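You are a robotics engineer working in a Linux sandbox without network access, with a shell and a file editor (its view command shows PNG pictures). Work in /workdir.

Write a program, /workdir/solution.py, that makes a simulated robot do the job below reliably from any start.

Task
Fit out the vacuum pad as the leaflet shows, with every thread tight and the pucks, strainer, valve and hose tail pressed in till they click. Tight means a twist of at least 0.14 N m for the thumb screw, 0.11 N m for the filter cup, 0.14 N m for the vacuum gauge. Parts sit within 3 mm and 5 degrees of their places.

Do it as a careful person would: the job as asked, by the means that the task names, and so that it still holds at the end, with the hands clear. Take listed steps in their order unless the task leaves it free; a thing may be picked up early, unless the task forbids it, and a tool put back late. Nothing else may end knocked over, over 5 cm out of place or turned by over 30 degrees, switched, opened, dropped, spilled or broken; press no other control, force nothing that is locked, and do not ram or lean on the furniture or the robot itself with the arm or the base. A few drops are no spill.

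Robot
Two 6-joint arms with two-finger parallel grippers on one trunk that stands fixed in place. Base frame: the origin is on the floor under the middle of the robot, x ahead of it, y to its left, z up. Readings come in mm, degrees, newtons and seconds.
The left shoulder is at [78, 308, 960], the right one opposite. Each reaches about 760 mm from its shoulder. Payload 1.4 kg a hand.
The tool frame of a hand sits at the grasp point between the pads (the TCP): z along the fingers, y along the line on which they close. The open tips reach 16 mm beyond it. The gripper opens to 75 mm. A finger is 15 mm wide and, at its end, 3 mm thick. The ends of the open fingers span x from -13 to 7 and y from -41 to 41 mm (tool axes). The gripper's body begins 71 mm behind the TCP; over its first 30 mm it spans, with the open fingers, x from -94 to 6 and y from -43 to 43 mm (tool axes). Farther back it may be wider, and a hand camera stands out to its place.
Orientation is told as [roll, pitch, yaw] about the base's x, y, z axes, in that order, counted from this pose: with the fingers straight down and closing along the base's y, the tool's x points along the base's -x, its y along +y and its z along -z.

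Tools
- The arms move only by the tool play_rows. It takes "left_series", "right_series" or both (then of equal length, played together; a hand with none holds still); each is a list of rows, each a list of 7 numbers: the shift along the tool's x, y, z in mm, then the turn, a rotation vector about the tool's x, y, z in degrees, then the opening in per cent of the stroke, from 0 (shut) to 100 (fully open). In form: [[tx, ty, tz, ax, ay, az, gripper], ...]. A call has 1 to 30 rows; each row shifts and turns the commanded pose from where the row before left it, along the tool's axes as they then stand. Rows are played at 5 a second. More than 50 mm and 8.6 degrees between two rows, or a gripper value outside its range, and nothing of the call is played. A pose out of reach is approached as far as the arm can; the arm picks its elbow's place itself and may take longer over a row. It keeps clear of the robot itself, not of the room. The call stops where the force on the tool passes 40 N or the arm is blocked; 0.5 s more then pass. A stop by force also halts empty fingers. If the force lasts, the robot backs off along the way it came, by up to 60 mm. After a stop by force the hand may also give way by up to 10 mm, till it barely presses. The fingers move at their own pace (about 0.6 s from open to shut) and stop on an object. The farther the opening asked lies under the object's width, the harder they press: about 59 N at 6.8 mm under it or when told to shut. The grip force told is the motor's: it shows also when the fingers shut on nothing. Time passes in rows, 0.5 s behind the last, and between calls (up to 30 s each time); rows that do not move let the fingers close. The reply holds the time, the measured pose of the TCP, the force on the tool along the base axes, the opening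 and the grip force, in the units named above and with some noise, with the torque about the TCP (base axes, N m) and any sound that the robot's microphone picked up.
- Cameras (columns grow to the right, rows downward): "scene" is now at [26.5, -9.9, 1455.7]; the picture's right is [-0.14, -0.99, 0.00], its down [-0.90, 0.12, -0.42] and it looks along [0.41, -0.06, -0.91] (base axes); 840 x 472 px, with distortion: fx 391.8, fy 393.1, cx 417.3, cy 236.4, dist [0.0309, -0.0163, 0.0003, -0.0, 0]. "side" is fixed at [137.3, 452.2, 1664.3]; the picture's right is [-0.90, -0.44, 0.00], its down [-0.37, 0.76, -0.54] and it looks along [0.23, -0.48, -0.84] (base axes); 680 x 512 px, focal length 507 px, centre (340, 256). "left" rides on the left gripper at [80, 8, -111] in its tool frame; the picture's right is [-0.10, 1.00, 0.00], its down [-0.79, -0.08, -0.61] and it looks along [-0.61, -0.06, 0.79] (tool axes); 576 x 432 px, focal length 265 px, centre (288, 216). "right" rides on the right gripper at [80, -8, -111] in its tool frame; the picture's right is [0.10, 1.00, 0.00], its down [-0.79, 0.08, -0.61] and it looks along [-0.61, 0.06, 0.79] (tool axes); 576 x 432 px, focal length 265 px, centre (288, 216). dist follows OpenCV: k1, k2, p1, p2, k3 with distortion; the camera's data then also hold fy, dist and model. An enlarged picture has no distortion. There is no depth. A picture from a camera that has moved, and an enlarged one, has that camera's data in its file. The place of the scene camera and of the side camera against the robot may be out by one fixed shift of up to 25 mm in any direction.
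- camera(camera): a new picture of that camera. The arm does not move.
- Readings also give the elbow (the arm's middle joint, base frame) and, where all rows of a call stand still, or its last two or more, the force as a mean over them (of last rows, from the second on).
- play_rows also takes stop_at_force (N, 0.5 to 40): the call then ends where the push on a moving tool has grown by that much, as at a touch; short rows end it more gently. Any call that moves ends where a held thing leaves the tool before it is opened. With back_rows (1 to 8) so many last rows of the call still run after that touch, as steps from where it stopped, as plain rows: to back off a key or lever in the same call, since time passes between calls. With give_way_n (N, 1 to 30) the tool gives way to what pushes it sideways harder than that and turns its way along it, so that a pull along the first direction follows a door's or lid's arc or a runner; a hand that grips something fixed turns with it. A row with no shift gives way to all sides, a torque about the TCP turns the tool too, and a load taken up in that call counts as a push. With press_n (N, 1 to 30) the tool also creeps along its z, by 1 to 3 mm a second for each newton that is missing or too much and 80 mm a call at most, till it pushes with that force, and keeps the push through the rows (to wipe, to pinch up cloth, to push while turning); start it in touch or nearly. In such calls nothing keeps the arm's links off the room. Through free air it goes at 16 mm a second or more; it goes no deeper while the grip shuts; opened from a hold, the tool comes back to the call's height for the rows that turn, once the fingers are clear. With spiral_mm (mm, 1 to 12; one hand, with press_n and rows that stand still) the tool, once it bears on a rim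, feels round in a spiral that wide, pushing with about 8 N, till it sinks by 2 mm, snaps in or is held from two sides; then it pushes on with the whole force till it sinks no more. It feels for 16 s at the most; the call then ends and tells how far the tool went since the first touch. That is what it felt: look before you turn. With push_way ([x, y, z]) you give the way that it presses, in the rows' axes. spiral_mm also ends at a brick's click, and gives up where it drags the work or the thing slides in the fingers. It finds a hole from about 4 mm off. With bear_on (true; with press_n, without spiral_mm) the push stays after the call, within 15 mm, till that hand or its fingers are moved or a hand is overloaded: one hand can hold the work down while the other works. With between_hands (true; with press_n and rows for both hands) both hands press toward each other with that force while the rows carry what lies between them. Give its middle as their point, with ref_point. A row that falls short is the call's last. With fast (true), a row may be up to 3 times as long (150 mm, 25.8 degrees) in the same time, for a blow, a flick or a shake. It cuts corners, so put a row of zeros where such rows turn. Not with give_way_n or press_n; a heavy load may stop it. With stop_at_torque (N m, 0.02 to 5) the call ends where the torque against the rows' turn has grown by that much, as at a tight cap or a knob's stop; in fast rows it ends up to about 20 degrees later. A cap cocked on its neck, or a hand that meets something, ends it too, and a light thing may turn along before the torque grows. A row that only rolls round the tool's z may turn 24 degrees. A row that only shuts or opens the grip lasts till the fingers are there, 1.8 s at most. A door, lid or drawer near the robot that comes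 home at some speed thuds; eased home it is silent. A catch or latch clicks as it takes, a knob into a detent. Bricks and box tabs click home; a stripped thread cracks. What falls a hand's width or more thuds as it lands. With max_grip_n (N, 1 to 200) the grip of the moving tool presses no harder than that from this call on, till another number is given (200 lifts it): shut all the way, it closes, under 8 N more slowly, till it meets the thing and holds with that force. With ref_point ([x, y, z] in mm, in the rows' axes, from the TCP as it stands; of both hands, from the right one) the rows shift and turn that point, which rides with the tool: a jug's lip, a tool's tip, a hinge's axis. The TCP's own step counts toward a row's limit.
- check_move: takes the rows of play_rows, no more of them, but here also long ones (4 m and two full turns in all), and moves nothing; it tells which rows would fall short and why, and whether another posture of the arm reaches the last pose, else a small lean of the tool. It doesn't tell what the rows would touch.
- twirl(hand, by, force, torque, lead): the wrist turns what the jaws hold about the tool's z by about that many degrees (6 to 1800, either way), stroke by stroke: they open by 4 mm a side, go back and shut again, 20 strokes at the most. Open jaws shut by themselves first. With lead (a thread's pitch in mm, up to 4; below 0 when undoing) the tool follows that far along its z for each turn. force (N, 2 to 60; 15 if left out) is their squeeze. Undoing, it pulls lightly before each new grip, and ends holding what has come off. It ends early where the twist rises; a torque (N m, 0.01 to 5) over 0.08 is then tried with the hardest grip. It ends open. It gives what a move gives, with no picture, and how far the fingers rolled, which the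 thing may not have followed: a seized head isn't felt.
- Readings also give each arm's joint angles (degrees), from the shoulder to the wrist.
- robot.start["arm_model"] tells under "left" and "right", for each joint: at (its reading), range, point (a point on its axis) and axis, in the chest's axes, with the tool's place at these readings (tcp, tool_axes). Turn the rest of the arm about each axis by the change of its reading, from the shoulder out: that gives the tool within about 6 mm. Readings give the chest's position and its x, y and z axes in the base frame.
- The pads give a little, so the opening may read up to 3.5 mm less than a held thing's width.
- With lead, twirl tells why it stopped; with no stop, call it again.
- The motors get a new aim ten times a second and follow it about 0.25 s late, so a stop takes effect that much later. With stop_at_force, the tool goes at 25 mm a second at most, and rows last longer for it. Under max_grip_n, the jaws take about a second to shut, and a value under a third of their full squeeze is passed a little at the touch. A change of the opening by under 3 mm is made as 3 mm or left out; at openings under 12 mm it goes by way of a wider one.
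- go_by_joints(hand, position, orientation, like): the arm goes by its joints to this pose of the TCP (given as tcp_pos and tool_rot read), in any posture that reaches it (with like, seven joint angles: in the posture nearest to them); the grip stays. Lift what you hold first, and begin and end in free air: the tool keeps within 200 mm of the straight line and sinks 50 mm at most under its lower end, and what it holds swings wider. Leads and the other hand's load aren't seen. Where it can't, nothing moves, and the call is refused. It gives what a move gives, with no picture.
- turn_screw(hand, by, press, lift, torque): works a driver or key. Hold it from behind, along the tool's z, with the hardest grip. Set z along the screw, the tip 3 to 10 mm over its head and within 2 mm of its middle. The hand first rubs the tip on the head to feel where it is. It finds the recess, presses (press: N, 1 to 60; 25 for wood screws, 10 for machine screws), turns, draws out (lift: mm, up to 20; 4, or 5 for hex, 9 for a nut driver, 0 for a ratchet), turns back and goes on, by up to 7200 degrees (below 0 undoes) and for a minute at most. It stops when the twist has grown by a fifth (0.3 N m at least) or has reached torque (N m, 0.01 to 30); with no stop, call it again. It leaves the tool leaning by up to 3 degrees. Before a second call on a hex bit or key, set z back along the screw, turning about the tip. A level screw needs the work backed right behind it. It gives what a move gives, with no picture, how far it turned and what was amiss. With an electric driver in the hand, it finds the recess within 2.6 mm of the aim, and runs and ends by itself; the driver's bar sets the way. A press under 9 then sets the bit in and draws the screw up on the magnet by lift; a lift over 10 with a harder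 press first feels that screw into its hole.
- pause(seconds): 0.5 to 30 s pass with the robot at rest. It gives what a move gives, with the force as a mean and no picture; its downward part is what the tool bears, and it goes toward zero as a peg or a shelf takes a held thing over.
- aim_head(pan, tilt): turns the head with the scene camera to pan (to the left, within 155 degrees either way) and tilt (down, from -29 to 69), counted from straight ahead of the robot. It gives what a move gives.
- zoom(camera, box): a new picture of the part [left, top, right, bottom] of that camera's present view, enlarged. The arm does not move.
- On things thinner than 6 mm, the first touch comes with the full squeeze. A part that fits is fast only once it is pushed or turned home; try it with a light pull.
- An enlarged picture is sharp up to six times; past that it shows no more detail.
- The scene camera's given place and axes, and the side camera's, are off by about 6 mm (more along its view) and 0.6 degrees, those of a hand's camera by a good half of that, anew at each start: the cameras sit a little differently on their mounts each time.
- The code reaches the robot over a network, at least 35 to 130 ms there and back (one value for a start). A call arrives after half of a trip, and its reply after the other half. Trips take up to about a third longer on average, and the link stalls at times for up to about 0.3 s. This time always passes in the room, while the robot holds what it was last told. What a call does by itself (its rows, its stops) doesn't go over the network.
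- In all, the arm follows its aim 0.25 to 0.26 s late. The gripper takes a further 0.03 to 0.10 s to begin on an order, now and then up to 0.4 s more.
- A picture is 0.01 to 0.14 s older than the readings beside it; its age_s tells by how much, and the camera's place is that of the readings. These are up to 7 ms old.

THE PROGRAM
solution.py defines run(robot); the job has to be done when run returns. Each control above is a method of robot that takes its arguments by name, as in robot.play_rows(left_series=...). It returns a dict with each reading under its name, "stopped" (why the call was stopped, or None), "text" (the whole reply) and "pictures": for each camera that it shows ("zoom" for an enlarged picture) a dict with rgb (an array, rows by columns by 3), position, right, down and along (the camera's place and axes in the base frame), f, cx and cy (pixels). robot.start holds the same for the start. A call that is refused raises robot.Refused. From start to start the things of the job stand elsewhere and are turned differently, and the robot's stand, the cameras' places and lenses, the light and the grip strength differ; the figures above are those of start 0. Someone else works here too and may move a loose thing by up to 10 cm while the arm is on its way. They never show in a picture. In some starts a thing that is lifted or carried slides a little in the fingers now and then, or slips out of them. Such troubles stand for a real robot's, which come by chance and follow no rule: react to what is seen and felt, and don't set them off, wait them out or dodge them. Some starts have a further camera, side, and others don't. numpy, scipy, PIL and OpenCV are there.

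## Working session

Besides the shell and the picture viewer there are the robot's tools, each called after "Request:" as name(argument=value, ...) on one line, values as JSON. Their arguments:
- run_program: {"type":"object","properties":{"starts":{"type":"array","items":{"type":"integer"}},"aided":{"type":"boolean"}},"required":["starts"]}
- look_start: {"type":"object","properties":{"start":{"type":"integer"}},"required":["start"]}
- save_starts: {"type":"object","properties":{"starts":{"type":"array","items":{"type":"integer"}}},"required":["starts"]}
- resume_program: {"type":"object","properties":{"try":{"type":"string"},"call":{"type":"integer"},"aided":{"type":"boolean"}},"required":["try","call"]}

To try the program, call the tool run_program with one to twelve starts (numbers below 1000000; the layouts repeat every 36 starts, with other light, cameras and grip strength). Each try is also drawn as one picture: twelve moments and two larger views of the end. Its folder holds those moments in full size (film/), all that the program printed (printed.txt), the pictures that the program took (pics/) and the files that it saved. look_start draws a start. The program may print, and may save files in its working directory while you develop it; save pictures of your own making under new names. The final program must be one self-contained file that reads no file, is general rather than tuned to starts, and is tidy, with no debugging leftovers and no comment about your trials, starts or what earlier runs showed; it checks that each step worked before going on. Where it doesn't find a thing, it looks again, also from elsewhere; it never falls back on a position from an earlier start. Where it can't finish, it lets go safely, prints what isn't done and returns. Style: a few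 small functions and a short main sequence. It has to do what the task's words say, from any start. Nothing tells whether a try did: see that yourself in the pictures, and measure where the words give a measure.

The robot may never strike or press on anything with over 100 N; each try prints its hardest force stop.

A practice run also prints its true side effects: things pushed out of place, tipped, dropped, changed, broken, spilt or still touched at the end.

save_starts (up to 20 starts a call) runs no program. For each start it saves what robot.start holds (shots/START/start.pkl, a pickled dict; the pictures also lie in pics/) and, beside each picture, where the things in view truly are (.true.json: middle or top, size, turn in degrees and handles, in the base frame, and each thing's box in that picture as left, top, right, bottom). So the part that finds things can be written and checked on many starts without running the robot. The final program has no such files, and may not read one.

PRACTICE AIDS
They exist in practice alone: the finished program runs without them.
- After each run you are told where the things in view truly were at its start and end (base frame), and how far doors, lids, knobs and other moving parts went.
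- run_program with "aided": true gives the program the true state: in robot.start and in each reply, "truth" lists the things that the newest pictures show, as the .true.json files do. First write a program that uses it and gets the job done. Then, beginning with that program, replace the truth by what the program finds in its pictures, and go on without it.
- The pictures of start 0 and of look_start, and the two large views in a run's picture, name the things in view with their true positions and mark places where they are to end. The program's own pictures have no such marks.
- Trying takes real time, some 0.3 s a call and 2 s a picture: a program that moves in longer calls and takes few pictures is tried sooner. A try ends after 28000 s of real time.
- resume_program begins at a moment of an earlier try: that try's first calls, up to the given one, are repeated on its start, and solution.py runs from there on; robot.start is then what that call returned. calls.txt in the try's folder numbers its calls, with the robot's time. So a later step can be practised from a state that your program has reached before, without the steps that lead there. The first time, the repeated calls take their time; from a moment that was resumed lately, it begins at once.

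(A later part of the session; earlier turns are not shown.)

```bash
cd /workdir; ls; wc -l src/*; cat src/d_survey.py
```

```text
__pycache__
build.py
dev
lst.py
mont.py
pics
runs
sh.py
shots
solution.py
src
start0
   132 src/a_geometry.py
   264 src/b_shapes.py
   233 src/c_vision.py
   183 src/d_survey.py
   255 src/e_arm.py
   227 src/f_plan.py
   268 src/g_bench.py
   590 src/h_skills.py
   129 src/i_main.py
  2281 total
# ---------------------------------------------------------------- the table as the head camera sees it

PAD_HEIGHT, BOARD_HEIGHT = 37, 18
SHARP = 1500  # focal length (pixels) of the enlarged view of the table


def match_pad(view, middle, half, yaws, pitch):
    """Best (score, pose) of a flat pattern of the pad, a bright plate on a warm board, around a point."""
    corner, best = np.array([-118, -195, 0]), (-1, None)
    pattern = np.zeros((264 // pitch, 294 // pitch, 2), np.float32)
    pattern[12 // pitch:252 // pitch, 12 // pitch:282 // pitch] = 0, 0.7
    pattern[24 // pitch:207 // pitch, 120 // pitch:270 // pitch] = 0.8, 0
    grid = np.mgrid[-half:half:pitch, -half:half:pitch, :1].transpose(1, 2, 3, 0)[:, :, 0]
    for yaw in yaws:
        points = carry(pose(middle) @ turn(Z, yaw), grid)
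        tone = tones(view, view.sample(view.project(points)))
        scores = cv2.matchTemplate(tone[..., :2].copy(), pattern, cv2.TM_CCOEFF_NORMED)
        if scores.max() > best[0]:
            best = scores.max(), pose(points[np.unravel_index(scores.argmax(), scores.shape)]) @ turn(Z, yaw) @ pose(-corner)
    return best


def spot_pad(view, height=775):
    """A rough pose of the pad anywhere in the view."""
    _, T = match_pad(view, view.on_level(view.centre, height), 600, range(0, 360, 8), 6)
    yaws = rotvec(T)[2] + np.arange(-6, 7, 1.5)
    score, T = max((match_pad(view, T[:3, 3] + rise * Z, 280, yaws, 3) for rise in (-20, 0, 20)), key=lambda found: found[0])
    if score < 0.6:
        raise Trouble("the pad is not to be seen")
    return T


def plate_white(view, T):
    """The colour of the bare plate, which serves as white."""
    rgb = view.sample(view.project(carry(T, np.mgrid[-60:61:6, -48:49:6, :1].reshape(3, -1).T)))
    return np.median(rgb[rgb[:, 2] >= np.percentile(rgb[:, 2], 40)], 0)


def stitch(tiles, overview, focal):
    """One large view from enlarged pictures of a camera, evened out to the overview's exposure."""
    corners = np.vstack([(np.array([[0, 0], tile.size - 1]) - tile.centre) / tile.focal for tile in tiles]) * focal
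    low, size = np.floor(corners.min(0)), np.ceil(np.ptp(corners, axis=0)).astype(int)
    total, count = np.zeros((size[1], size[0], 3), np.float32), np.full((size[1], size[0], 1), 1e-6, np.float32)
    for tile in tiles:
        probe = np.mgrid[20:tile.size[0] - 20:8, 20:tile.size[1] - 20:8].T.reshape(-1, 2)
        gain = np.median((overview.sample(overview.project(tile.eye + 500 * tile.ray(probe))) + 1) / (tile.sample(probe) + 1), 0)
        warp = np.column_stack([np.eye(2) * focal / tile.focal, -low - tile.centre * focal / tile.focal])
        weight = np.outer(*(np.minimum(np.arange(n), np.arange(n)[::-1]).clip(0, 20) ** 2 for n in tile.size[::-1]))
        layer = cv2.warpAffine(np.dstack([tile.rgb * gain * weight[..., None], weight]).astype(np.float32), warp, tuple(size))
        total += layer[..., :3]
        count += layer[..., 3:]
    return View(total / count, overview.C, focal, -low, overview.white)


def attitudes(kind, heading=None, leaning=False):
    """The ways in which a kind of thing may lie, as rotations.

    A long one may be known to point along a heading, and a round one may be leaning on something."""
    def product(yaws, *tilts):
        yaws = yaws if heading is None else heading + np.arange(-4, 5, 2)
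        return (turn(Z, yaws)[:, None] @ np.array(tilts)).reshape(-1, 4, 4)

    if kind == "manifold":
        return product(np.arange(0, 360, 6), np.eye(4), *turn(turn(Z, np.arange(0, 360, 45))[:, :3, 0], 13))
    if kind == "fence":
        return product(np.arange(0, 180, 4), np.eye(4), turn(X, 90), turn(X, -90))
    if "strip" in kind:
        return product(np.arange(0, 180, 3), *turn(Y, [0, 14, -14, 30, -30]))
    return np.vstack([turn(Y, [0] if kind == "cup" else [0, 180]), product(np.arange(0, 360, 15), *turn(Y, PARTS[kind].rests))]
                     + [product(np.arange(0, 360, 24), *turn(Y, [20, 38, 68, 112, 135, 158]))] * leaning)


def peaks(image, size, least):
    """Pixels at which the blurred image peaks, the highest first and at least size apart."""
    small = cv2.GaussianBlur(cv2.resize(image, None, fx=0.25, fy=0.25, interpolation=cv2.INTER_AREA), (0, 0), size / 12)
    while small.max() > least:
        row, column = np.unravel_index(small.argmax(), small.shape)
        yield np.array([column, row]) * 4 + 1.5
        cv2.circle(small, (int(column), int(row)), int(size / 2), 0, -1)


FLAT = (10, 10, 0.3, 0.05, 0.05, 3)  # how far a thing that stands flat on the table may be out


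def find_fixture(view, kind, place, others):
    """A board or the leaflet near the place where it belongs."""
    poses = (pose(place + np.outer([-60, 0, 60], X))[:, None] @ turn(Z, np.arange(-6, 7, 2))).reshape(-1, 4, 4)
    rough = locate(view, kind, poses, 70, others, FLAT)
    return refine(view, rough, others, 10, (0, 0, 1.5), 0, FLAT)


def follow_flat(view, thing, others):
    """The pad or a board located again; it may have been slid over the table."""
    near = refine(view, thing, others, 8, (0, 0, 1), 0, FLAT)
    far = refine(view, thing, others, 45 if near.quality > 0.55 else 110, (0, 0, 12), 0, FLAT)
    return max(near, refine(view, far, others, 8, (0, 0, 1), 0, FLAT), key=lambda seen: seen.score)


def clue_maps(view, scale):
    """For each clue to a part, from 0 to 1 how much each pixel shows it; scale in pixels to a millimetre."""
    tone, gain = tones(view), np.float32([50, 120, 400])
    small = cv2.resize(tone, None, fx=0.25 / scale, fy=0.25 / scale, interpolation=cv2.INTER_AREA)
    around = cv2.medianBlur(np.clip(small * gain + 128, 0, 255).astype(np.uint8), 21)
    bright, warm, green = np.moveaxis(tone - cv2.resize((around - np.float32(128)) / gain, tuple(view.size)), -1, 0)
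    return {"whiter": np.clip((bright - warm / 2 - 0.2) / 0.3, 0, 1) * (tone[..., 1] < 0.33),
            "greener": np.clip((green - warm / 5) / 0.09, 0, 1) * (abs(bright) < 0.6),
            **{material: likeness(tone, material) for material in ("brass", "beech", "blue", "red", "black", "bronze")}}


def resting_poses(kind, point, relief, eye, heading=None):
    """The poses in which a part may rest on the relief if the eye sees its middle at the point."""
    shape = SHAPES[kind]
    poses = relief.sink(pose(point) @ attitudes(kind, heading) @ pose(-shape.middle), shape.skin, eye)
    if "strip" in kind:
        borne = relief.bears(poses, shape.skin)
        poses = poses[borne] if borne.any() else poses
    if shape.corners[:, 2].min() > -8:
        return poses
    in_holder = relief.sink(poses[:1], shape.skin[shape.skin[:, 2] >= 0], eye)
    if kind == "fence":
        return np.vstack([poses, relief.sink(poses[::3], shape.skin[shape.skin[:, 2] >= 0], eye)])
    return np.vstack([in_holder, poses[1:]]) if norm(relief.holes - in_holder[0, :3, 3], axis=1).min() < 4 else poses


RESTING = (4, 4, 0.8, 0.6, 0.6, 10)  # how far a part may be from a pose in which it rests


def convincing(seen, leniency):
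    """Whether a match in a close view is good enough; a thin bezel never matches well, and a shadow may look like a strip."""
    least = {"gauge": 0.45, "long strip": 0.68, "short strip": 0.68}.get(seen.kind, 0.56)
    return seen.quality > least - leniency and seen.shown > 1.5 * seen.shape.radius


def credit(thing, doubted):
    """A match's quality, less for each time that such a part was sought there in vain."""
    places = [carry(other.T, other.shape.skin) for other in doubted if other.kind == thing.kind]
    return thing.quality * 0.85 ** sum(norm(points - thing.middle(), axis=1).min() < 12 for points in places)


def recognise(view, thing, others, relief):
    """How a part lies, by a close view; it is taken to rest on the relief unless the view clearly says otherwise."""
    kind, shape, heading = thing.kind, thing.shape, None
    if shape.radius > 40:
        free = search(view, thing, others, 20, 10)
        heading = np.degrees(np.arctan2(free.T[1, 0], free.T[0, 0]))
    else:
        poses = np.vstack([pose(thing.middle()) @ attitudes(kind, leaning=True) @ pose(-shape.middle), thing.T[None]])
        poses = (pose(np.outer([-6, 6], unit(thing.middle() - view.eye)))[:, None] @ poses).reshape(-1, 4, 4)
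        free = refine(view, locate(view, kind, poses, 20, others, keep=6), others, 3, 8, 8, (8, 6))
    plain = locate(view, kind, resting_poses(kind, free.middle(), relief, view.eye, heading), shape.radius / 5, others, RESTING, 5)
    if shape.radius < 40:
        guesses = [plain, locate(view, kind, pose(free.middle()) @ attitudes(kind) @ pose(-shape.middle), 3, others, (4, 4, 4, 1, 1, 8))]
    else:
        guesses = [refine(view, thing, others, 4, (0, 0, 1), 0, RESTING)] * ("strip" in kind)
    for resting in [free] if shape.radius < 40 else [free, plain, thing]:
        for radius in 12, 4:
            resting = refine(view, Thing(kind, relief.rest(resting)), others, radius, (0, 0, 2), 1.5, RESTING)
        guesses.append(resting)
    resting = max(guesses, key=lambda seen: seen.quality + 0.04 * (seen is plain))
    note(" rest/free", resting.quality, free.quality, angle_between(free.T[:3, 2], Z), free.middle() - resting.middle())  # DEBUG
    buried = relief.depth(carry(free.T, shape.skin[shape.skin[:, 2] > -7])).max()
    return resting if resting.quality > free.quality - 0.09 - max(buried - 2, 0) / 40 else free


def find_part(view, kind, clue, ground, relief, taken, doubted):
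    """The best candidate for a part where a view shows its clue, or None; the relief is that of the ground."""
    shape, best = SHAPES[kind], None
    size = PARTS[kind].patch * view.scale(view.on_level(view.size / 2, relief.table))
    for _ in range(8):
        pixel = next(peaks(clue, size, 0.08), None)
        if pixel is None or best and best.quality > PARTS[kind].sure:
            break
        point = view.on_level(pixel, relief.table + 20)
        if shape.radius > 40:
            anchor, radius = (np.array([-28, 0, 30]), 16) if kind == "manifold" else (shape.middle, 0.8 * shape.radius)
            point = locate(view, kind, pose(point) @ attitudes(kind) @ pose(-anchor), radius, keep=5, taken=taken).middle()
        thing = locate(view, kind, resting_poses(kind, point, relief, view.eye), 14, ground, (3, 4), 4, taken)
        thing.quality = credit(thing, doubted)
        best = thing if best is None or thing.quality > best.quality else best
        clue = cv2.circle(clue * ~cover(view, [thing], 3), pixel.astype(int).tolist(), int(size), 0, -1)
    return best
```

```bash
cd /workdir; cat src/g_bench.py
```

```text
# ---------------------------------------------------------------- what the robot knows of the table

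TABLE_EDGE = 200  # how far the table reaches from the middle of the boards toward the robot


class Bench:
    """The things on the table, in a frame that is tied to the head camera and levelled by the pad."""

    def __init__(self, robot):
        self.link, self.random = Link(robot), np.random.default_rng(0)
        self.hands = [Hand(self.link, name) for name in SIDES]
        self.pad, self.loose, self.fitted, self.doubted = None, [], [], []
        self.upset = False  # whether the table has to be surveyed anew
        self.failures = self.misses = 0  # how often the present step has failed, and how often by a missed grip

    def open(self, pan, tilt):
        """Find the pad, the boards, the leaflet and the parts with the head turned so."""
        for hand in self.hands:
            hand.park()
        self.link.call("aim_head", pan=pan, tilt=tilt)
        self.head = view_of(self.link.call("camera", camera="scene")["pictures"]["scene"])
        overview, view = self.photograph()
        levelling = about(view.eye, swing(self.pad.T[:3, 2], Z))
        self.head.C = overview.C = view.C = levelling @ view.C
        self.pad.T = levelling @ self.pad.T
        self.table = self.pad.T[2, 3] - PAD_HEIGHT
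        middle = self.pad.middle() * [1, 1, 0] + self.table * Z
        self.boards = [find_fixture(view, f"{name} board", middle - 285 * side * Y, [self.pad]) for name, side in SIDES.items()]
        self.homes = [board.T for board in self.boards]
        self.centre = np.mean(self.homes, 0)[:3, 3]
        self.leaflet = find_fixture(overview, "leaflet", self.centre + 185 * X, [self.pad])
        self.bounds = self.centre + [[40 - TABLE_EDGE, -520, -99], [300, 520, 99]]  # where a part is safe on the table
        self.view, self.overview = view, overview  # DEBUG
        self.find_parts(view)

    def things(self, *left_out):
        every = [self.pad, *self.boards, self.leaflet, *self.loose, *self.fitted]
        return [thing for thing in every if thing not in left_out and all(thing is not hand.held for hand in self.hands)]

    def relief(self, *left_out):
        return Relief(self.things(*left_out), self.table)

    def host(self, kind):
        return next(thing for thing in [self.pad, *self.fitted] if thing.kind == kind)

    def move_work(self, move):
        """Move the pad with all that is fitted to it."""
        for thing in self.pad, *self.fitted:
            thing.T = move @ thing.T

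    def photograph(self):
        """An overview and a sharp view of the table from the head camera; also finds the pad in them."""
        head = self.head

        def enlarged(pixel, width):
            return view_of(self.link.zoom("scene", np.array(pixel), width, head.size), head.C)

        overview = enlarged(head.centre, head.size[0])
        if self.pad is None:
            self.pad = Thing("pad", spot_pad(overview))
            self.corners = head.project(self.pad.middle() + list(itertools.product((-260, 400), (-560, 560), [-18])))
        low, high = np.maximum(self.corners.min(0), 0), np.minimum(self.corners.max(0), head.size)
        extent = head.size * head.focal / SHARP
        counts = np.ceil((high - low - 8) / (extent - 8)).astype(int)
        middles = itertools.product(*map(np.linspace, low + extent / 2, high - extent / 2, counts))
        view = stitch([enlarged(middle, extent[0]) for middle in middles], overview, SHARP)
        view.white = overview.white = plate_white(view, self.pad.T)
        if hasattr(self, "table"):
            pad = follow_flat(view, self.pad, self.fitted)
        else:
            pad = refine(view, self.pad, (), 14, (0.5, 0.5, 2), 16, (10, 1))
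            pad = refine(view, pad, (), 4, (0.2, 0.2, 0.5), 4, (10, 1))
        self.move_work(pad.T @ inv(self.pad.T))
        return overview, view

    def survey(self):
        """Bring the places of all things up to date with the head camera."""
        for hand in self.hands:
            hand.park(self.relief())
        _, view = self.photograph()
        for board in self.boards:
            board.T = follow_flat(view, board, [self.pad]).T
        ground, known, self.loose = [self.pad, *self.boards, *self.fitted], self.loose, []
        for thing in known:
            seen = locate(view, thing.kind, thing.T[None], 6, ground, (2, 2), 1, self.loose)
            if credit(seen, self.doubted) > PARTS[thing.kind].sure - 0.06:
                self.loose.append(thing if norm(seen.middle() - thing.middle()) < 4 else seen)
        self.find_parts(view)
        self.view = view  # DEBUG
        shot("survey", view, self.things(self.leaflet))  # DEBUG

    def find_parts(self, view, hidden=(), strictness=0):
        """Look in a view for the parts that are neither fitted nor known to lie somewhere."""
        ground = [self.pad, *self.boards]
        relief = Relief(ground + self.fitted, self.table)
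        points = view.on_level(np.mgrid[:view.size[0], :view.size[1]].T, self.table + 5) - self.centre
        free = (points[..., 0] > 5 - TABLE_EDGE) & (points[..., 0] < 330) & (abs(points[..., 1]) < 560)
        free &= ~cover(view, [self.leaflet, *hidden], 5) & (cv2.erode(view.rgb.max(2), np.ones((9, 9))) > 0)
        maps = clue_maps(view, view.scale(view.on_level(view.size / 2, self.table)))
        maps["whiter"] *= ~cover(view, [Thing("plate", self.pad.T)], 2)
        for kind, part in PARTS.items():
            for _ in range(part.count - sum(thing.kind == kind for thing in self.loose + self.fitted)):
                taken = self.loose + self.fitted
                clue = sum(maps[name] for name in part.clues) * (free & ~cover(view, taken, 2))
                thing = find_part(view, kind, clue, ground, relief, taken, self.doubted)
                if thing and thing.quality > strictness * part.sure:
                    self.loose.append(thing)
                    note("found", kind, thing.quality, thing.middle() - self.table * Z, angle_between(thing.T[:3, 2], Z))  # DEBUG

    def dubious(self, thing):
        """Whether a loose part matches only poorly, and its kind was lately sought in vain."""
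        return thing.quality < PARTS[thing.kind].sure and any(other.kind == thing.kind for other in self.doubted[-3:])

    def scout(self, kind):
        """Look for a part all over the table with the hands' cameras."""
        self.loose = [thing for thing in self.loose if thing.kind != kind or thing.quality > PARTS[kind].sure]
        for y, x in itertools.product((-420, -220, 0, 220, 420), (-110, 100)):
            if any(thing.kind == kind for thing in self.loose):
                return
            point = self.centre + [x, y, 10]
            hand = self.nearest_hand(point)
            self.find_parts(self.visit(hand, point, 100), hand.fingers(), 1)
        raise Trouble(f"no {kind} is to be seen")

    def spots(self, relief, keep_out=0):
        """A few free, level places within easy reach, at least keep_out to the side of the pad's middle."""
        grid = np.mgrid[self.centre[0] - TABLE_EDGE + 60:560:20, -560:561:20, :1].reshape(3, -1).T
        disc = np.vstack([radius * SPINS[:, :3, 0] for radius in (0, 12, 24, 36)])
        heights = relief.under(grid[:, None] + disc)
        grid[:, 2] = heights[:, 0, 0]
        level = (heights[..., -1].max(1) - heights[..., 0].min(1) < 2) & (grid[:, 2] < self.table + PAD_HEIGHT + 2)
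        grid = grid[level & (abs(grid[:, 1] - self.pad.middle()[1]) >= keep_out) & (abs(grid[:, 1] - self.centre[1]) < 520)]
        chosen = []
        for aim in itertools.product((330, 430), (-430, -280, -130, 130, 280, 430), [0]):
            chosen += [norm((grid - aim)[:, :2], axis=1).argmin()] if len(grid) else []
        return grid[np.unique(chosen).astype(int)]

    def route(self, kind, goal, *left_out, keep_out=0):
        relief = self.relief(*left_out)
        return Route(self.hands, kind, goal, relief, self.spots(relief, keep_out))

    def nearest_hand(self, point):
        return min(self.hands, key=lambda hand: norm(point - arm_base(hand.side)))

    def outlooks(self, hand, point, distances, lean, relief):
        """Some tool poses from which the hand's camera sees the point."""
        random, n = self.random, 6000
        leans = turn(random.uniform(-lean, lean, (n, 3)) * [1, 1, 0]) @ turn(Z, random.uniform(-180, 180, n))
        ahead = carry(hand.mount, random.uniform(*distances, (n, 1)) * unit(np.array([0, -0.3, 1])))
        poses = pose(point) @ leans @ pose(axes=DOWN) @ pose(-ahead)
        poses = poses[hand.reach(poses)[1] > 8][:800]
        return poses[relief.room(pose([10, 0, -25]) @ poses, hand_skin(75)) == len(Relief.MARGINS)]

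    def tour(self, hand, point, count, relief):
        """Outlooks on a point that are as unlike each other as may be, in a handy order."""
        poses = self.outlooks(hand, point, (190, 270), 32, relief)
        if len(poses) < count:
            return poses
        q = hand.reach(poses)[0] * [2, 1, 1, 1, 1.5, 0.6]
        chosen = [abs(hand.reach(poses)[0] - hand.joints()).max(1).argmin()]
        while len(chosen) < count:
            chosen.append(np.min([norm(q - q[k], axis=1) for k in chosen], 0).argmax())
        for k in range(1, count):
            chosen[k:] = sorted(chosen[k:], key=lambda other: abs(q[other] - q[chosen[k - 1]]).max())
        return poses[chosen]

    def calibrate(self, hand, board):
        """Learn the arm's errors from its camera's views of the pad and of the board on its side."""
        relief = Relief(self.things(), self.table + 85)
        for _ in range(3):
            hand.forget()
            misses = []
            for fixture, count in (self.pad, 8), (board, 3):
                for target in self.tour(hand, fixture.middle() + 15 * Z, count, relief):
                    hand.travel(target, relief)
                    view, seen = hand.look(), Thing(fixture.kind, fixture.T)
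                    if len(hand.sightings) < 4:
                        view.white = plate_white(view, self.pad.T)
                        seen = search(view, seen, hand.fingers(), 55)
                    seen = refine(view, seen, hand.fingers(), 18, 3, 8, (10, 10))
                    misses.append(norm(seen.middle() - fixture.middle()))
                    if seen.quality > 0.6 and (len(hand.sightings) < 4 or misses[-1] < 12):
                        hand.learn(view, fixture.T @ inv(seen.T) @ view.C)
                        if fixture is self.pad:
                            hand.white = 350 * unit(plate_white(view, seen.T))
            note("calibrated", hand.name, np.array(misses), len(hand.sightings), hand.errors[12:18], (hand.lens.project(carry(hand.mount @ inv(hand.camera_mount()), FINGER_ENDS)) - [dark_peak(hand.lens, p) for p in hand.lens.project(FINGER_ENDS)]).ravel())  # DEBUG
            if len(hand.sightings) > 6 and np.median(misses[4:]) < 5:
                return hand.park(relief)
        raise Trouble(f"the {hand.name} hand's camera does not make out the pad")

    def use(self, hand):
        """Get the other arm out of the way."""
        for other in self.hands:
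            if other is not hand and not other.parked:
                other.park(self.relief())

    def visit(self, hand, point, radius):
        """A close view of what lies within a radius of a point, from as steeply above as the hand can get."""
        relief = self.relief()
        poses = self.outlooks(hand, point, 150 + radius + np.array([0, 40]), 55, relief)
        if not len(poses):
            raise Trouble(f"the place is out of the {hand.name} hand's sight")
        slant = angle_between((poses @ hand.mount)[:, :3, 3] - point, Z)
        way = abs(hand.reach(poses)[0] - hand.joints()).max(1) / (6 + 30 * self.failures)
        self.use(hand)
        hand.travel(poses[(abs(slant - 30).clip(4) + way).argmin()], relief, 60)
        return hand.look(point, radius + 28)

    def around(self, hand, thing):
        """What may hide a thing from the hand's camera."""
        near = [other for other in self.things(thing, self.leaflet)
                if norm(other.middle() - thing.middle()) < other.shape.radius + thing.shape.radius + 15]
        return hand.fingers() + near

    def confirm(self, thing, seen):
        """Take over the pose in which a loose part was seen, or give the part up as lost."""
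        note(" seen", thing.kind, seen.quality, seen.shown / seen.shape.radius, seen.middle() - thing.middle(), angle_between(seen.T[:3, 2], Z))  # DEBUG
        fitted = any(other.kind[-5:] == seen.kind[-5:] and other.holds(seen.middle(), 1) for other in self.fitted)
        on_pad = "strip" in seen.kind and self.pad.holds(seen.middle() - 20 * Z, 5)
        if fitted or not convincing(seen, max(min(0.02 * self.failures, 0.1), 0.12 * on_pad)):
            self.loose.remove(thing)
            self.doubted.append(thing)
            raise Trouble(f"the {thing.kind} is not where it was")
        twins = seen.T @ turn(X, [0, 90] if "strip" in thing.kind else [0])
        thing.T, thing.quality = max(twins, key=lambda T: abs(T[:3, 2] @ thing.T[:3, 2])), seen.quality

    def inspect(self, hand, thing):
        """Make out from close by how a loose part lies."""
        view = self.visit(hand, thing.middle(), thing.shape.radius)
        seen = recognise(view, thing, self.around(hand, thing), self.relief(thing))
        shot("inspect", view, [seen], thing=thing, others=self.around(hand, thing), head=self.view)  # DEBUG
        self.confirm(thing, seen)

    def sight_held(self, hand, view):
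        """Correct where the held part sits in the fingers, between which it may have turned or slid."""
        held, tool = hand.held, hand.pose()

        def located(pitches, play):
            poses = tool @ about(12 * Z, turn(Y, pitches)) @ hand.hold
            return locate(view, held.kind, poses, 4, hand.fingers(), (1.5, 0.4, 1.5, 0.05, play, 0.2), 2, axes=tool[:3, :3])

        kept, turned = located([0], 0.6), located([0, 5, -5, 10, -10, 17, -17, 25, -25, 34, -34, 44, -44], 5)
        doubt = 0.07 if held.kind in ("puck", "strainer") else 0.04  # a flat disc hardly shows its tilt
        seen = turned if turned.quality > kept.quality + doubt + norm(gap(kept.T, turned.T)[3:]) / 700 else kept
        note(" held", seen.quality, gap(hand.hold, inv(tool) @ seen.T))  # DEBUG
        if seen.quality > 0.4:
            held.T, hand.hold = seen.T, inv(tool) @ seen.T

    def sight_work(self, hand, kind, point, half=80):
        """A view of a point of the work, in which its pad or manifold and any held part are located again."""
        view, host = hand.look(point, half), self.host(kind)
        others = hand.fingers() + [thing for thing in (*self.fitted, hand.held) if thing and thing is not host]
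        for radius, least in (10, 0.55), (30, 0.62), (5, 0.45):
            seen = refine(view, host, others, radius, (0, 0, radius / 12), 0, (3, 3, 1.5, 0.3, 0.3, 0.7))
            note(" work", kind, seen.quality, gap(host.T, seen.T))  # DEBUG
            if seen.quality > least:
                self.move_work(seen.T @ inv(host.T))
                break
        else:
            shot("lost work", view, [seen], others=others)  # DEBUG
            if not self.failures:
                raise Trouble(f"the {kind} is not where it was")
        if hand.held:
            self.sight_held(hand, view)
            shot("aim", view, [host, hand.held], others=others)  # DEBUG
        return view
```

```bash
cd /workdir; cat src/c_vision.py
```

```text
# ---------------------------------------------------------------- fitting shapes to pictures

class View:
    """An undistorted picture with the pose and the lens of its camera."""

    def __init__(self, rgb, C, focal, centre, white=np.ones(3)):
        self.rgb, self.C, self.focal, self.centre, self.white = rgb, C, focal, centre, white
        self.eye, self.size = C[:3, 3], np.array(rgb.shape[1::-1])

    def project(self, points):
        local = (points - self.eye) @ self.C[:3, :3]
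        return local[..., :2] / np.maximum(local[..., 2:], 1) * self.focal + self.centre

    def ray(self, pixels):
        flat = (pixels - self.centre) / self.focal
        return np.concatenate([flat, np.ones_like(flat[..., :1])], -1) @ self.C[:3, :3].T

    def on_level(self, pixels, z):
        ray = self.ray(pixels)
        return self.eye + ray * (z - self.eye[2]) / np.minimum(ray[..., 2:], -1e-3)

    def scale(self, point):
        """Pixels per millimetre at a point."""
        return self.focal / max((point - self.eye) @ self.C[:3, 2], 1)

    def inside(self, pixels, rim=2):
        return ((pixels >= rim) & (pixels <= self.size - 1 - rim)).all(-1)

    def sample(self, pixels, image=None):
        grid = pixels.reshape(len(pixels), -1, 2).astype(np.float32)
        image = self.rgb if image is None else image
        values = cv2.remap(image, grid, None, cv2.INTER_LINEAR, borderMode=cv2.BORDER_REPLICATE)
        return values.reshape(pixels.shape[:-1] + image.shape[2:])

    def edges(self, thing, others=(), rims=False):
        """The visible edge samples of a thing: indices, points, pixels and outward normals in the picture."""
        index = thing.outline(self.eye, others, rims)
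        points, axes = carry(thing.T, thing.shape.points[index]), thing.T[:3, :3].T
        pixels = self.project(points)
        along = self.project(points + 0.1 * thing.shape.tangent[index] @ axes) - pixels
        outward = self.project(points + 0.1 * thing.shape.outward[index] @ axes) - pixels
        normals = unit(along[:, ::-1] * [1, -1])
        normals *= np.where((normals * outward).sum(1) < 0, -1, 1)[:, None]
        weights = thing.shape.length[index] * norm(along, axis=1) / (0.1 * self.scale(thing.middle()))
        return index, points, pixels, normals, weights


def view_of(picture, C=None):
    if C is None:
        axes = np.column_stack([picture["right"], picture["down"], picture["along"]])
        C = pose(picture["position"], Rotation.from_matrix(axes).as_matrix())
    rgb = cv2.GaussianBlur(picture["rgb"].astype(np.float32), (0, 0), 0.7)
    return View(rgb, C, picture["f"], np.array([picture["cx"], picture["cy"]]) - 0.5)


def nearest_edges(view, pixels, normals, reach):
    """Along each normal, the offset in pixels and the strength of the likeliest edge."""
    pitch = max(0.5, reach / 12)
    offsets = np.arange(-np.ceil(reach / pitch) - 3, np.ceil(reach / pitch) + 3.5) * pitch
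    line, across = pixels[:, None] + normals[:, None] * offsets[:, None], normals[:, None, ::-1] * [1, -1]
    profile = np.mean([view.sample(line + k * max(1, pitch) * across) for k in (-2, -1, 0, 1, 2)], 0)
    strength = norm(np.diff(np.log(profile + 25), axis=1), axis=2) / min(pitch, 1)
    slope = norm(np.diff((profile / 255) ** 2.2, axis=1), axis=2)
    offsets = (offsets[1:] + offsets[:-1]) / 2
    peak = (slope >= np.roll(slope, 1, 1)) & (slope >= np.roll(slope, -1, 1)) & (abs(offsets) <= reach)
    score = peak * np.sqrt(strength) * np.exp(-(offsets / reach) ** 2)
    rows, best = np.arange(len(pixels)), np.clip(score.argmax(1), 1, len(offsets) - 2)
    before, top, after = (slope[rows, best + k] for k in (-1, 0, 1))
    fine = np.clip(0.5 * (before - after) / np.minimum(before - 2 * top + after, -1e-9), -1, 1)
    return offsets[best] + fine * pitch, strength[rows, best] * (score[rows, best] > 0)


def dark_peak(view, pixel):
    """The middle of the tip of a dark shape that points upward near a pixel."""
    grid = pixel + np.mgrid[-24:24:0.2, -24:24:0.2].T
    grey = view.sample(grid).mean(2)
    dark = grid[grey <= (grey.min() + np.median(grey[:50])) / 2]
    return dark[dark[:, 1] < dark[:, 1].min() + 5].mean(0)


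def edge_equations(view, thing, others, reach):
    """Rows (d pixel / d step of the thing about its middle), offsets and weights of its edges; reach in mm."""
    _, points, pixels, normals, lengths = view.edges(thing, others)
    seen = view.inside(pixels)
    points, pixels, normals, lengths = points[seen], pixels[seen], normals[seen], lengths[seen]
    if not len(points):
        return np.zeros((0, 6)), np.zeros(0), np.zeros(0)
    scale = view.scale(thing.middle())
    offsets, strength = nearest_edges(view, pixels, normals, max(1.5, reach * scale))
    shift = np.stack([((view.project(points + 0.01 * e) - pixels) * normals).sum(1) * 100 for e in (X, Y, Z)], 1)
    rows = np.hstack([shift, np.radians(np.cross(points - thing.middle(), shift))])
    return rows / scale, offsets / scale, np.clip(strength / 0.08, 0, 1) ** 2 * lengths


def fit(thing, view, others, spread, axes=np.eye(3)):
    """Pull the thing's pose onto the edges in the view; spread says how far (mm, degrees) it may be out on the axes.

    A seventh unknown is the amount by which blur makes its outline swell."""
    scaled = block_diag(axes, axes, 1) / np.append(np.repeat(spread, 6 // len(spread)), 0.2)
    prior, total = scaled @ scaled.T, np.zeros(7)
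    for reach in 2.5, 1.5, 1, 0.6, 0.5:
        rows, offsets, weights = edge_equations(view, thing, others, reach)
        rows, change = np.column_stack([rows, np.ones(len(rows))]), np.zeros(7)
        for _ in range(6):
            agree = 1 / (1 + ((offsets - rows @ change) / (reach / 3)) ** 2)
            weighted = rows.T * (weights * agree ** 2 / max(reach / 2, 0.4) ** 2 / 5)
            change = np.linalg.solve(weighted @ rows + prior, weighted @ offsets - prior @ total)
        total[:6] += change[:6]
        thing.T = pose(change[:3]) @ about(thing.middle(), turn(change[3:6])) @ thing.T


def tones(view, rgb=None):
    """Log brightness, warmth and greenness against the view's white; woods have next to no greenness."""
    logs = np.log(((view.rgb if rgb is None else rgb) + 6) / (view.white + 6)).astype(np.float32)
    return logs @ np.float32([[1 / 3, 1, -1], [1 / 3, 0, 1.62], [1 / 3, -1, -0.62]])


COLOURS = {  # ranges of brightness, warmth and greenness
    "metal": [(-0.6, 0.5), (-0.06, 0.08), (-0.04, 0.04)], "steel": [(-0.9, 0.5), (-0.1, 0.25), (-0.05, 0.06)],
    "wood": [(-1.4, -0.2), (0.45, 0.72), (-0.08, 0.05)], "pine": [(-1.0, 0.1), (0.3, 0.5), (-0.01, 0.14)],
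    "beech": [(-1.8, -0.1), (0.72, 1.08), (-0.08, 0.05)], "bronze": [(-1.9, -0.3), (1.08, 2), (-0.15, 0.1)],
    "brass": [(-1.8, 0.2), (0.6, 2.2), (0.18, 0.9)], "cream": [(-0.7, 0.6), (0, 0.5), (0, 0.16)],
    "black": [(-3.5, -1.25), (-0.15, 0.42), (-0.08, 0.08)], "dark": [(-3.5, -1.0), (-0.2, 0.3), (-0.1, 0.1)],
    "blue": [(-2.2, 0), (-2.5, -0.65), (0.1, 1.2)], "red": [(-2.2, 0), (0.5, 2.5), (-2.5, -0.5)],
    "clear": [(-2, 0.3), (-0.2, 0.55), (0.02, 0.3)], "paper": [(-0.45, 0.5), (-0.05, 0.15), (-0.04, 0.06)],
}


def likeness(tone, material, close=False):
    """From 0 to 1, how much the tones look like the material; from close by, gloss and shade tell more."""
    low, high = np.array(COLOURS[material], np.float32).T
    slack = np.float32([0.4, 0.18, 0.025 + (high - low)[2] / 10] if close else [0.2, 0.06, 0.02])
    return np.exp(-(tone - tone.clip(low, high)) ** 2 @ slack ** -2)


def patch(view, point, half, pitch):
    """A square view about the point, half mm to each side and with pitch mm to a pixel; from close by it is level."""
    size, sight = 2 * int(half / pitch) + 1, point - view.eye
    axis = -Z if norm(sight) < 2 * half else unit(sight)
    C = about(view.eye, swing(view.C[:3, 2], axis)) @ view.C
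    small = View(np.zeros((size, size, 3)), C, sight @ axis / pitch, np.zeros(2), view.white)
    small.centre = size // 2 - small.project(point)
    pixels = view.project(small.eye + sight @ axis * small.ray(np.mgrid[:size, :size].T))
    spots = 0.3 * pitch * view.focal / norm(sight) * np.array([[1, 1], [1, -1], [-1, 1], [-1, -1]])
    small.rgb = np.mean([view.sample(pixels + spot) for spot in spots], 0)
    return small, view.inside(pixels)


def cover(view, things, grow):
    """A mask of the pixels that the things cover, grown by some millimetres."""
    mask = np.zeros(view.rgb.shape[:2], np.uint8)
    for thing in things:
        for _, corners in thing.shape.pieces:
            line = cv2.convexHull(np.rint(view.project(carry(thing.T, corners))).astype(np.int32))
            cv2.fillConvexPoly(mask, line, 1)
            cv2.polylines(mask, [line], True, 1, int(2 * grow * view.scale(thing.middle())) + 1)
    return mask > 0


class Matcher:
    """Scores poses of a shape near a point by the edges and colours that a view shows along its outline."""

    def __init__(self, view, shape, point, radius, taken=()):
        pitch = max(shape.radius / 150, radius / 40, 0.5)
        self.view, valid = patch(view, point, 1.3 * shape.radius + radius + 15, pitch)
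        self.span, self.materials = int(radius / pitch), sorted(set(shape.material))
        inset = max(2, 0.5 + np.clip(3 / view.scale(point), 0, 1.2) / pitch)
        logs = cv2.GaussianBlur(np.log(self.view.rgb + 25), (0, 0), 0.7)
        slope_u, slope_v = cv2.Sobel(logs, -1, 1, 0) / 8, cv2.Sobel(logs, -1, 0, 1) / 8
        steep, square = np.sqrt((slope_u ** 2 + slope_v ** 2).sum(2)) + 1e-6, np.ones((3, 3))
        crest = (steep / cv2.dilate(steep, square)) ** 4 * (1 - np.exp(-(steep / 0.03) ** 2))
        tone, free = tones(self.view), ~cover(self.view, taken, 0)
        alike = [likeness(tone, material, norm(point - view.eye) < 400) * free for material in self.materials]
        self.answers = np.zeros((len(alike), 16) + valid.shape, np.float32)
        for k, way in enumerate(turn(Z, np.arange(16) * 22.5)[:, :2, 0].astype(np.float32)):
            edge = crest * (((way[0] * slope_u + way[1] * slope_v) ** 2).sum(2) / steep ** 2) ** 3
            edge = cv2.GaussianBlur(cv2.dilate(edge, square), (0, 0), 0.8)
            for m, colour in enumerate(alike):
                within = np.roll(colour, np.rint(inset * way[::-1]).astype(int), (0, 1))
                self.answers[m, k] = np.where(valid, (0.2 + 0.8 * within) * (0.25 + 0.75 * edge) - 0.45, 0)

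    def slide(self, thing, others, span):
        """Shift the thing to its best place across the view; sets its score and, from 0 to 1, its quality."""
        index, _, pixels, normals, weights = self.view.edges(thing, others, True)
        windows = np.lib.stride_tricks.sliding_window_view(self.answers, (2 * span + 1,) * 2, (2, 3))
        u, v = np.clip(np.rint(pixels).astype(int) - span, 0, windows.shape[2] - 1).T
        way = np.rint(np.arctan2(normals[:, 1], normals[:, 0]) / np.pi * 8).astype(int) % 16
        material = np.searchsorted(self.materials, thing.shape.material[index])
        scores = np.tensordot(weights.astype(np.float32), windows[material, way, v, u], 1)
        middle, eye = thing.middle(), self.view.eye
        ray = self.view.ray(self.view.project(middle) + np.unravel_index(scores.argmax(), scores.shape)[::-1] - span)
        steep = self.view.C[2, 2] < -0.5
        thing.T = pose(eye + ray * ((middle - eye)[2] / ray[2] if steep else norm(middle - eye) / norm(ray)) - middle) @ thing.T
        thing.score, thing.shown = scores.max(), weights.sum()
        thing.quality = 0.45 + thing.score / max(thing.shown, 1)
        return thing


def locate(view, kind, poses, radius, others=(), spread=(10, 10), keep=3, taken=(), axes=np.eye(3)):
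    """The thing that fits the view best, starting from the poses shifted by up to radius mm.

    The others may hide it, and the pixels of the things that are taken do not count for it."""
    things = [Thing(kind, T) for T in poses]
    matcher = Matcher(view, things[0].shape, np.mean([thing.middle() for thing in things], 0), radius, taken)
    for span in matcher.span, matcher.span // 4:
        things = sorted((matcher.slide(thing, others, span) for thing in things), key=lambda thing: -thing.score)[:4 * keep]
    for thing in things[:keep]:
        fit(thing, view, others, spread, axes)
        matcher.slide(thing, others, 0)
    return max(things[:keep], key=lambda thing: thing.score)


def scatter(thing, view, angles, depth, count):
    """Poses around the thing's own: turned by up to the angles about x, y, z and moved along the line of sight."""
    spread = np.vstack([np.zeros(4), (np.arange(1, count)[:, None] * np.sqrt([2, 3, 5, 7])) % 1 * 2 - 1])
    middle = thing.middle()
    return pose(middle + spread[:, 3:] * depth * unit(middle - view.eye)) @ turn(spread[:, :3] * angles) @ pose(-middle) @ thing.T


def refine(view, thing, others=(), radius=6, angles=(2, 2, 2), depth=3, spread=(5, 5)):
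    """A thing located again near its present pose."""
    return locate(view, thing.kind, scatter(thing, view, angles, depth, 16), radius, others, spread)


def search(view, thing, others, radius, angle=6):
    """A large thing located again, though it may be far out in place and in attitude."""
    found = locate(view, thing.kind, scatter(thing, view, angle, radius / 2, 60), radius, others, keep=6)
    for _ in range(2):
        again = locate(view, thing.kind, scatter(found, view, 3, 14, 24), 18, others, keep=4)
        found = max(found, again, key=lambda thing: thing.quality)
    return found
```

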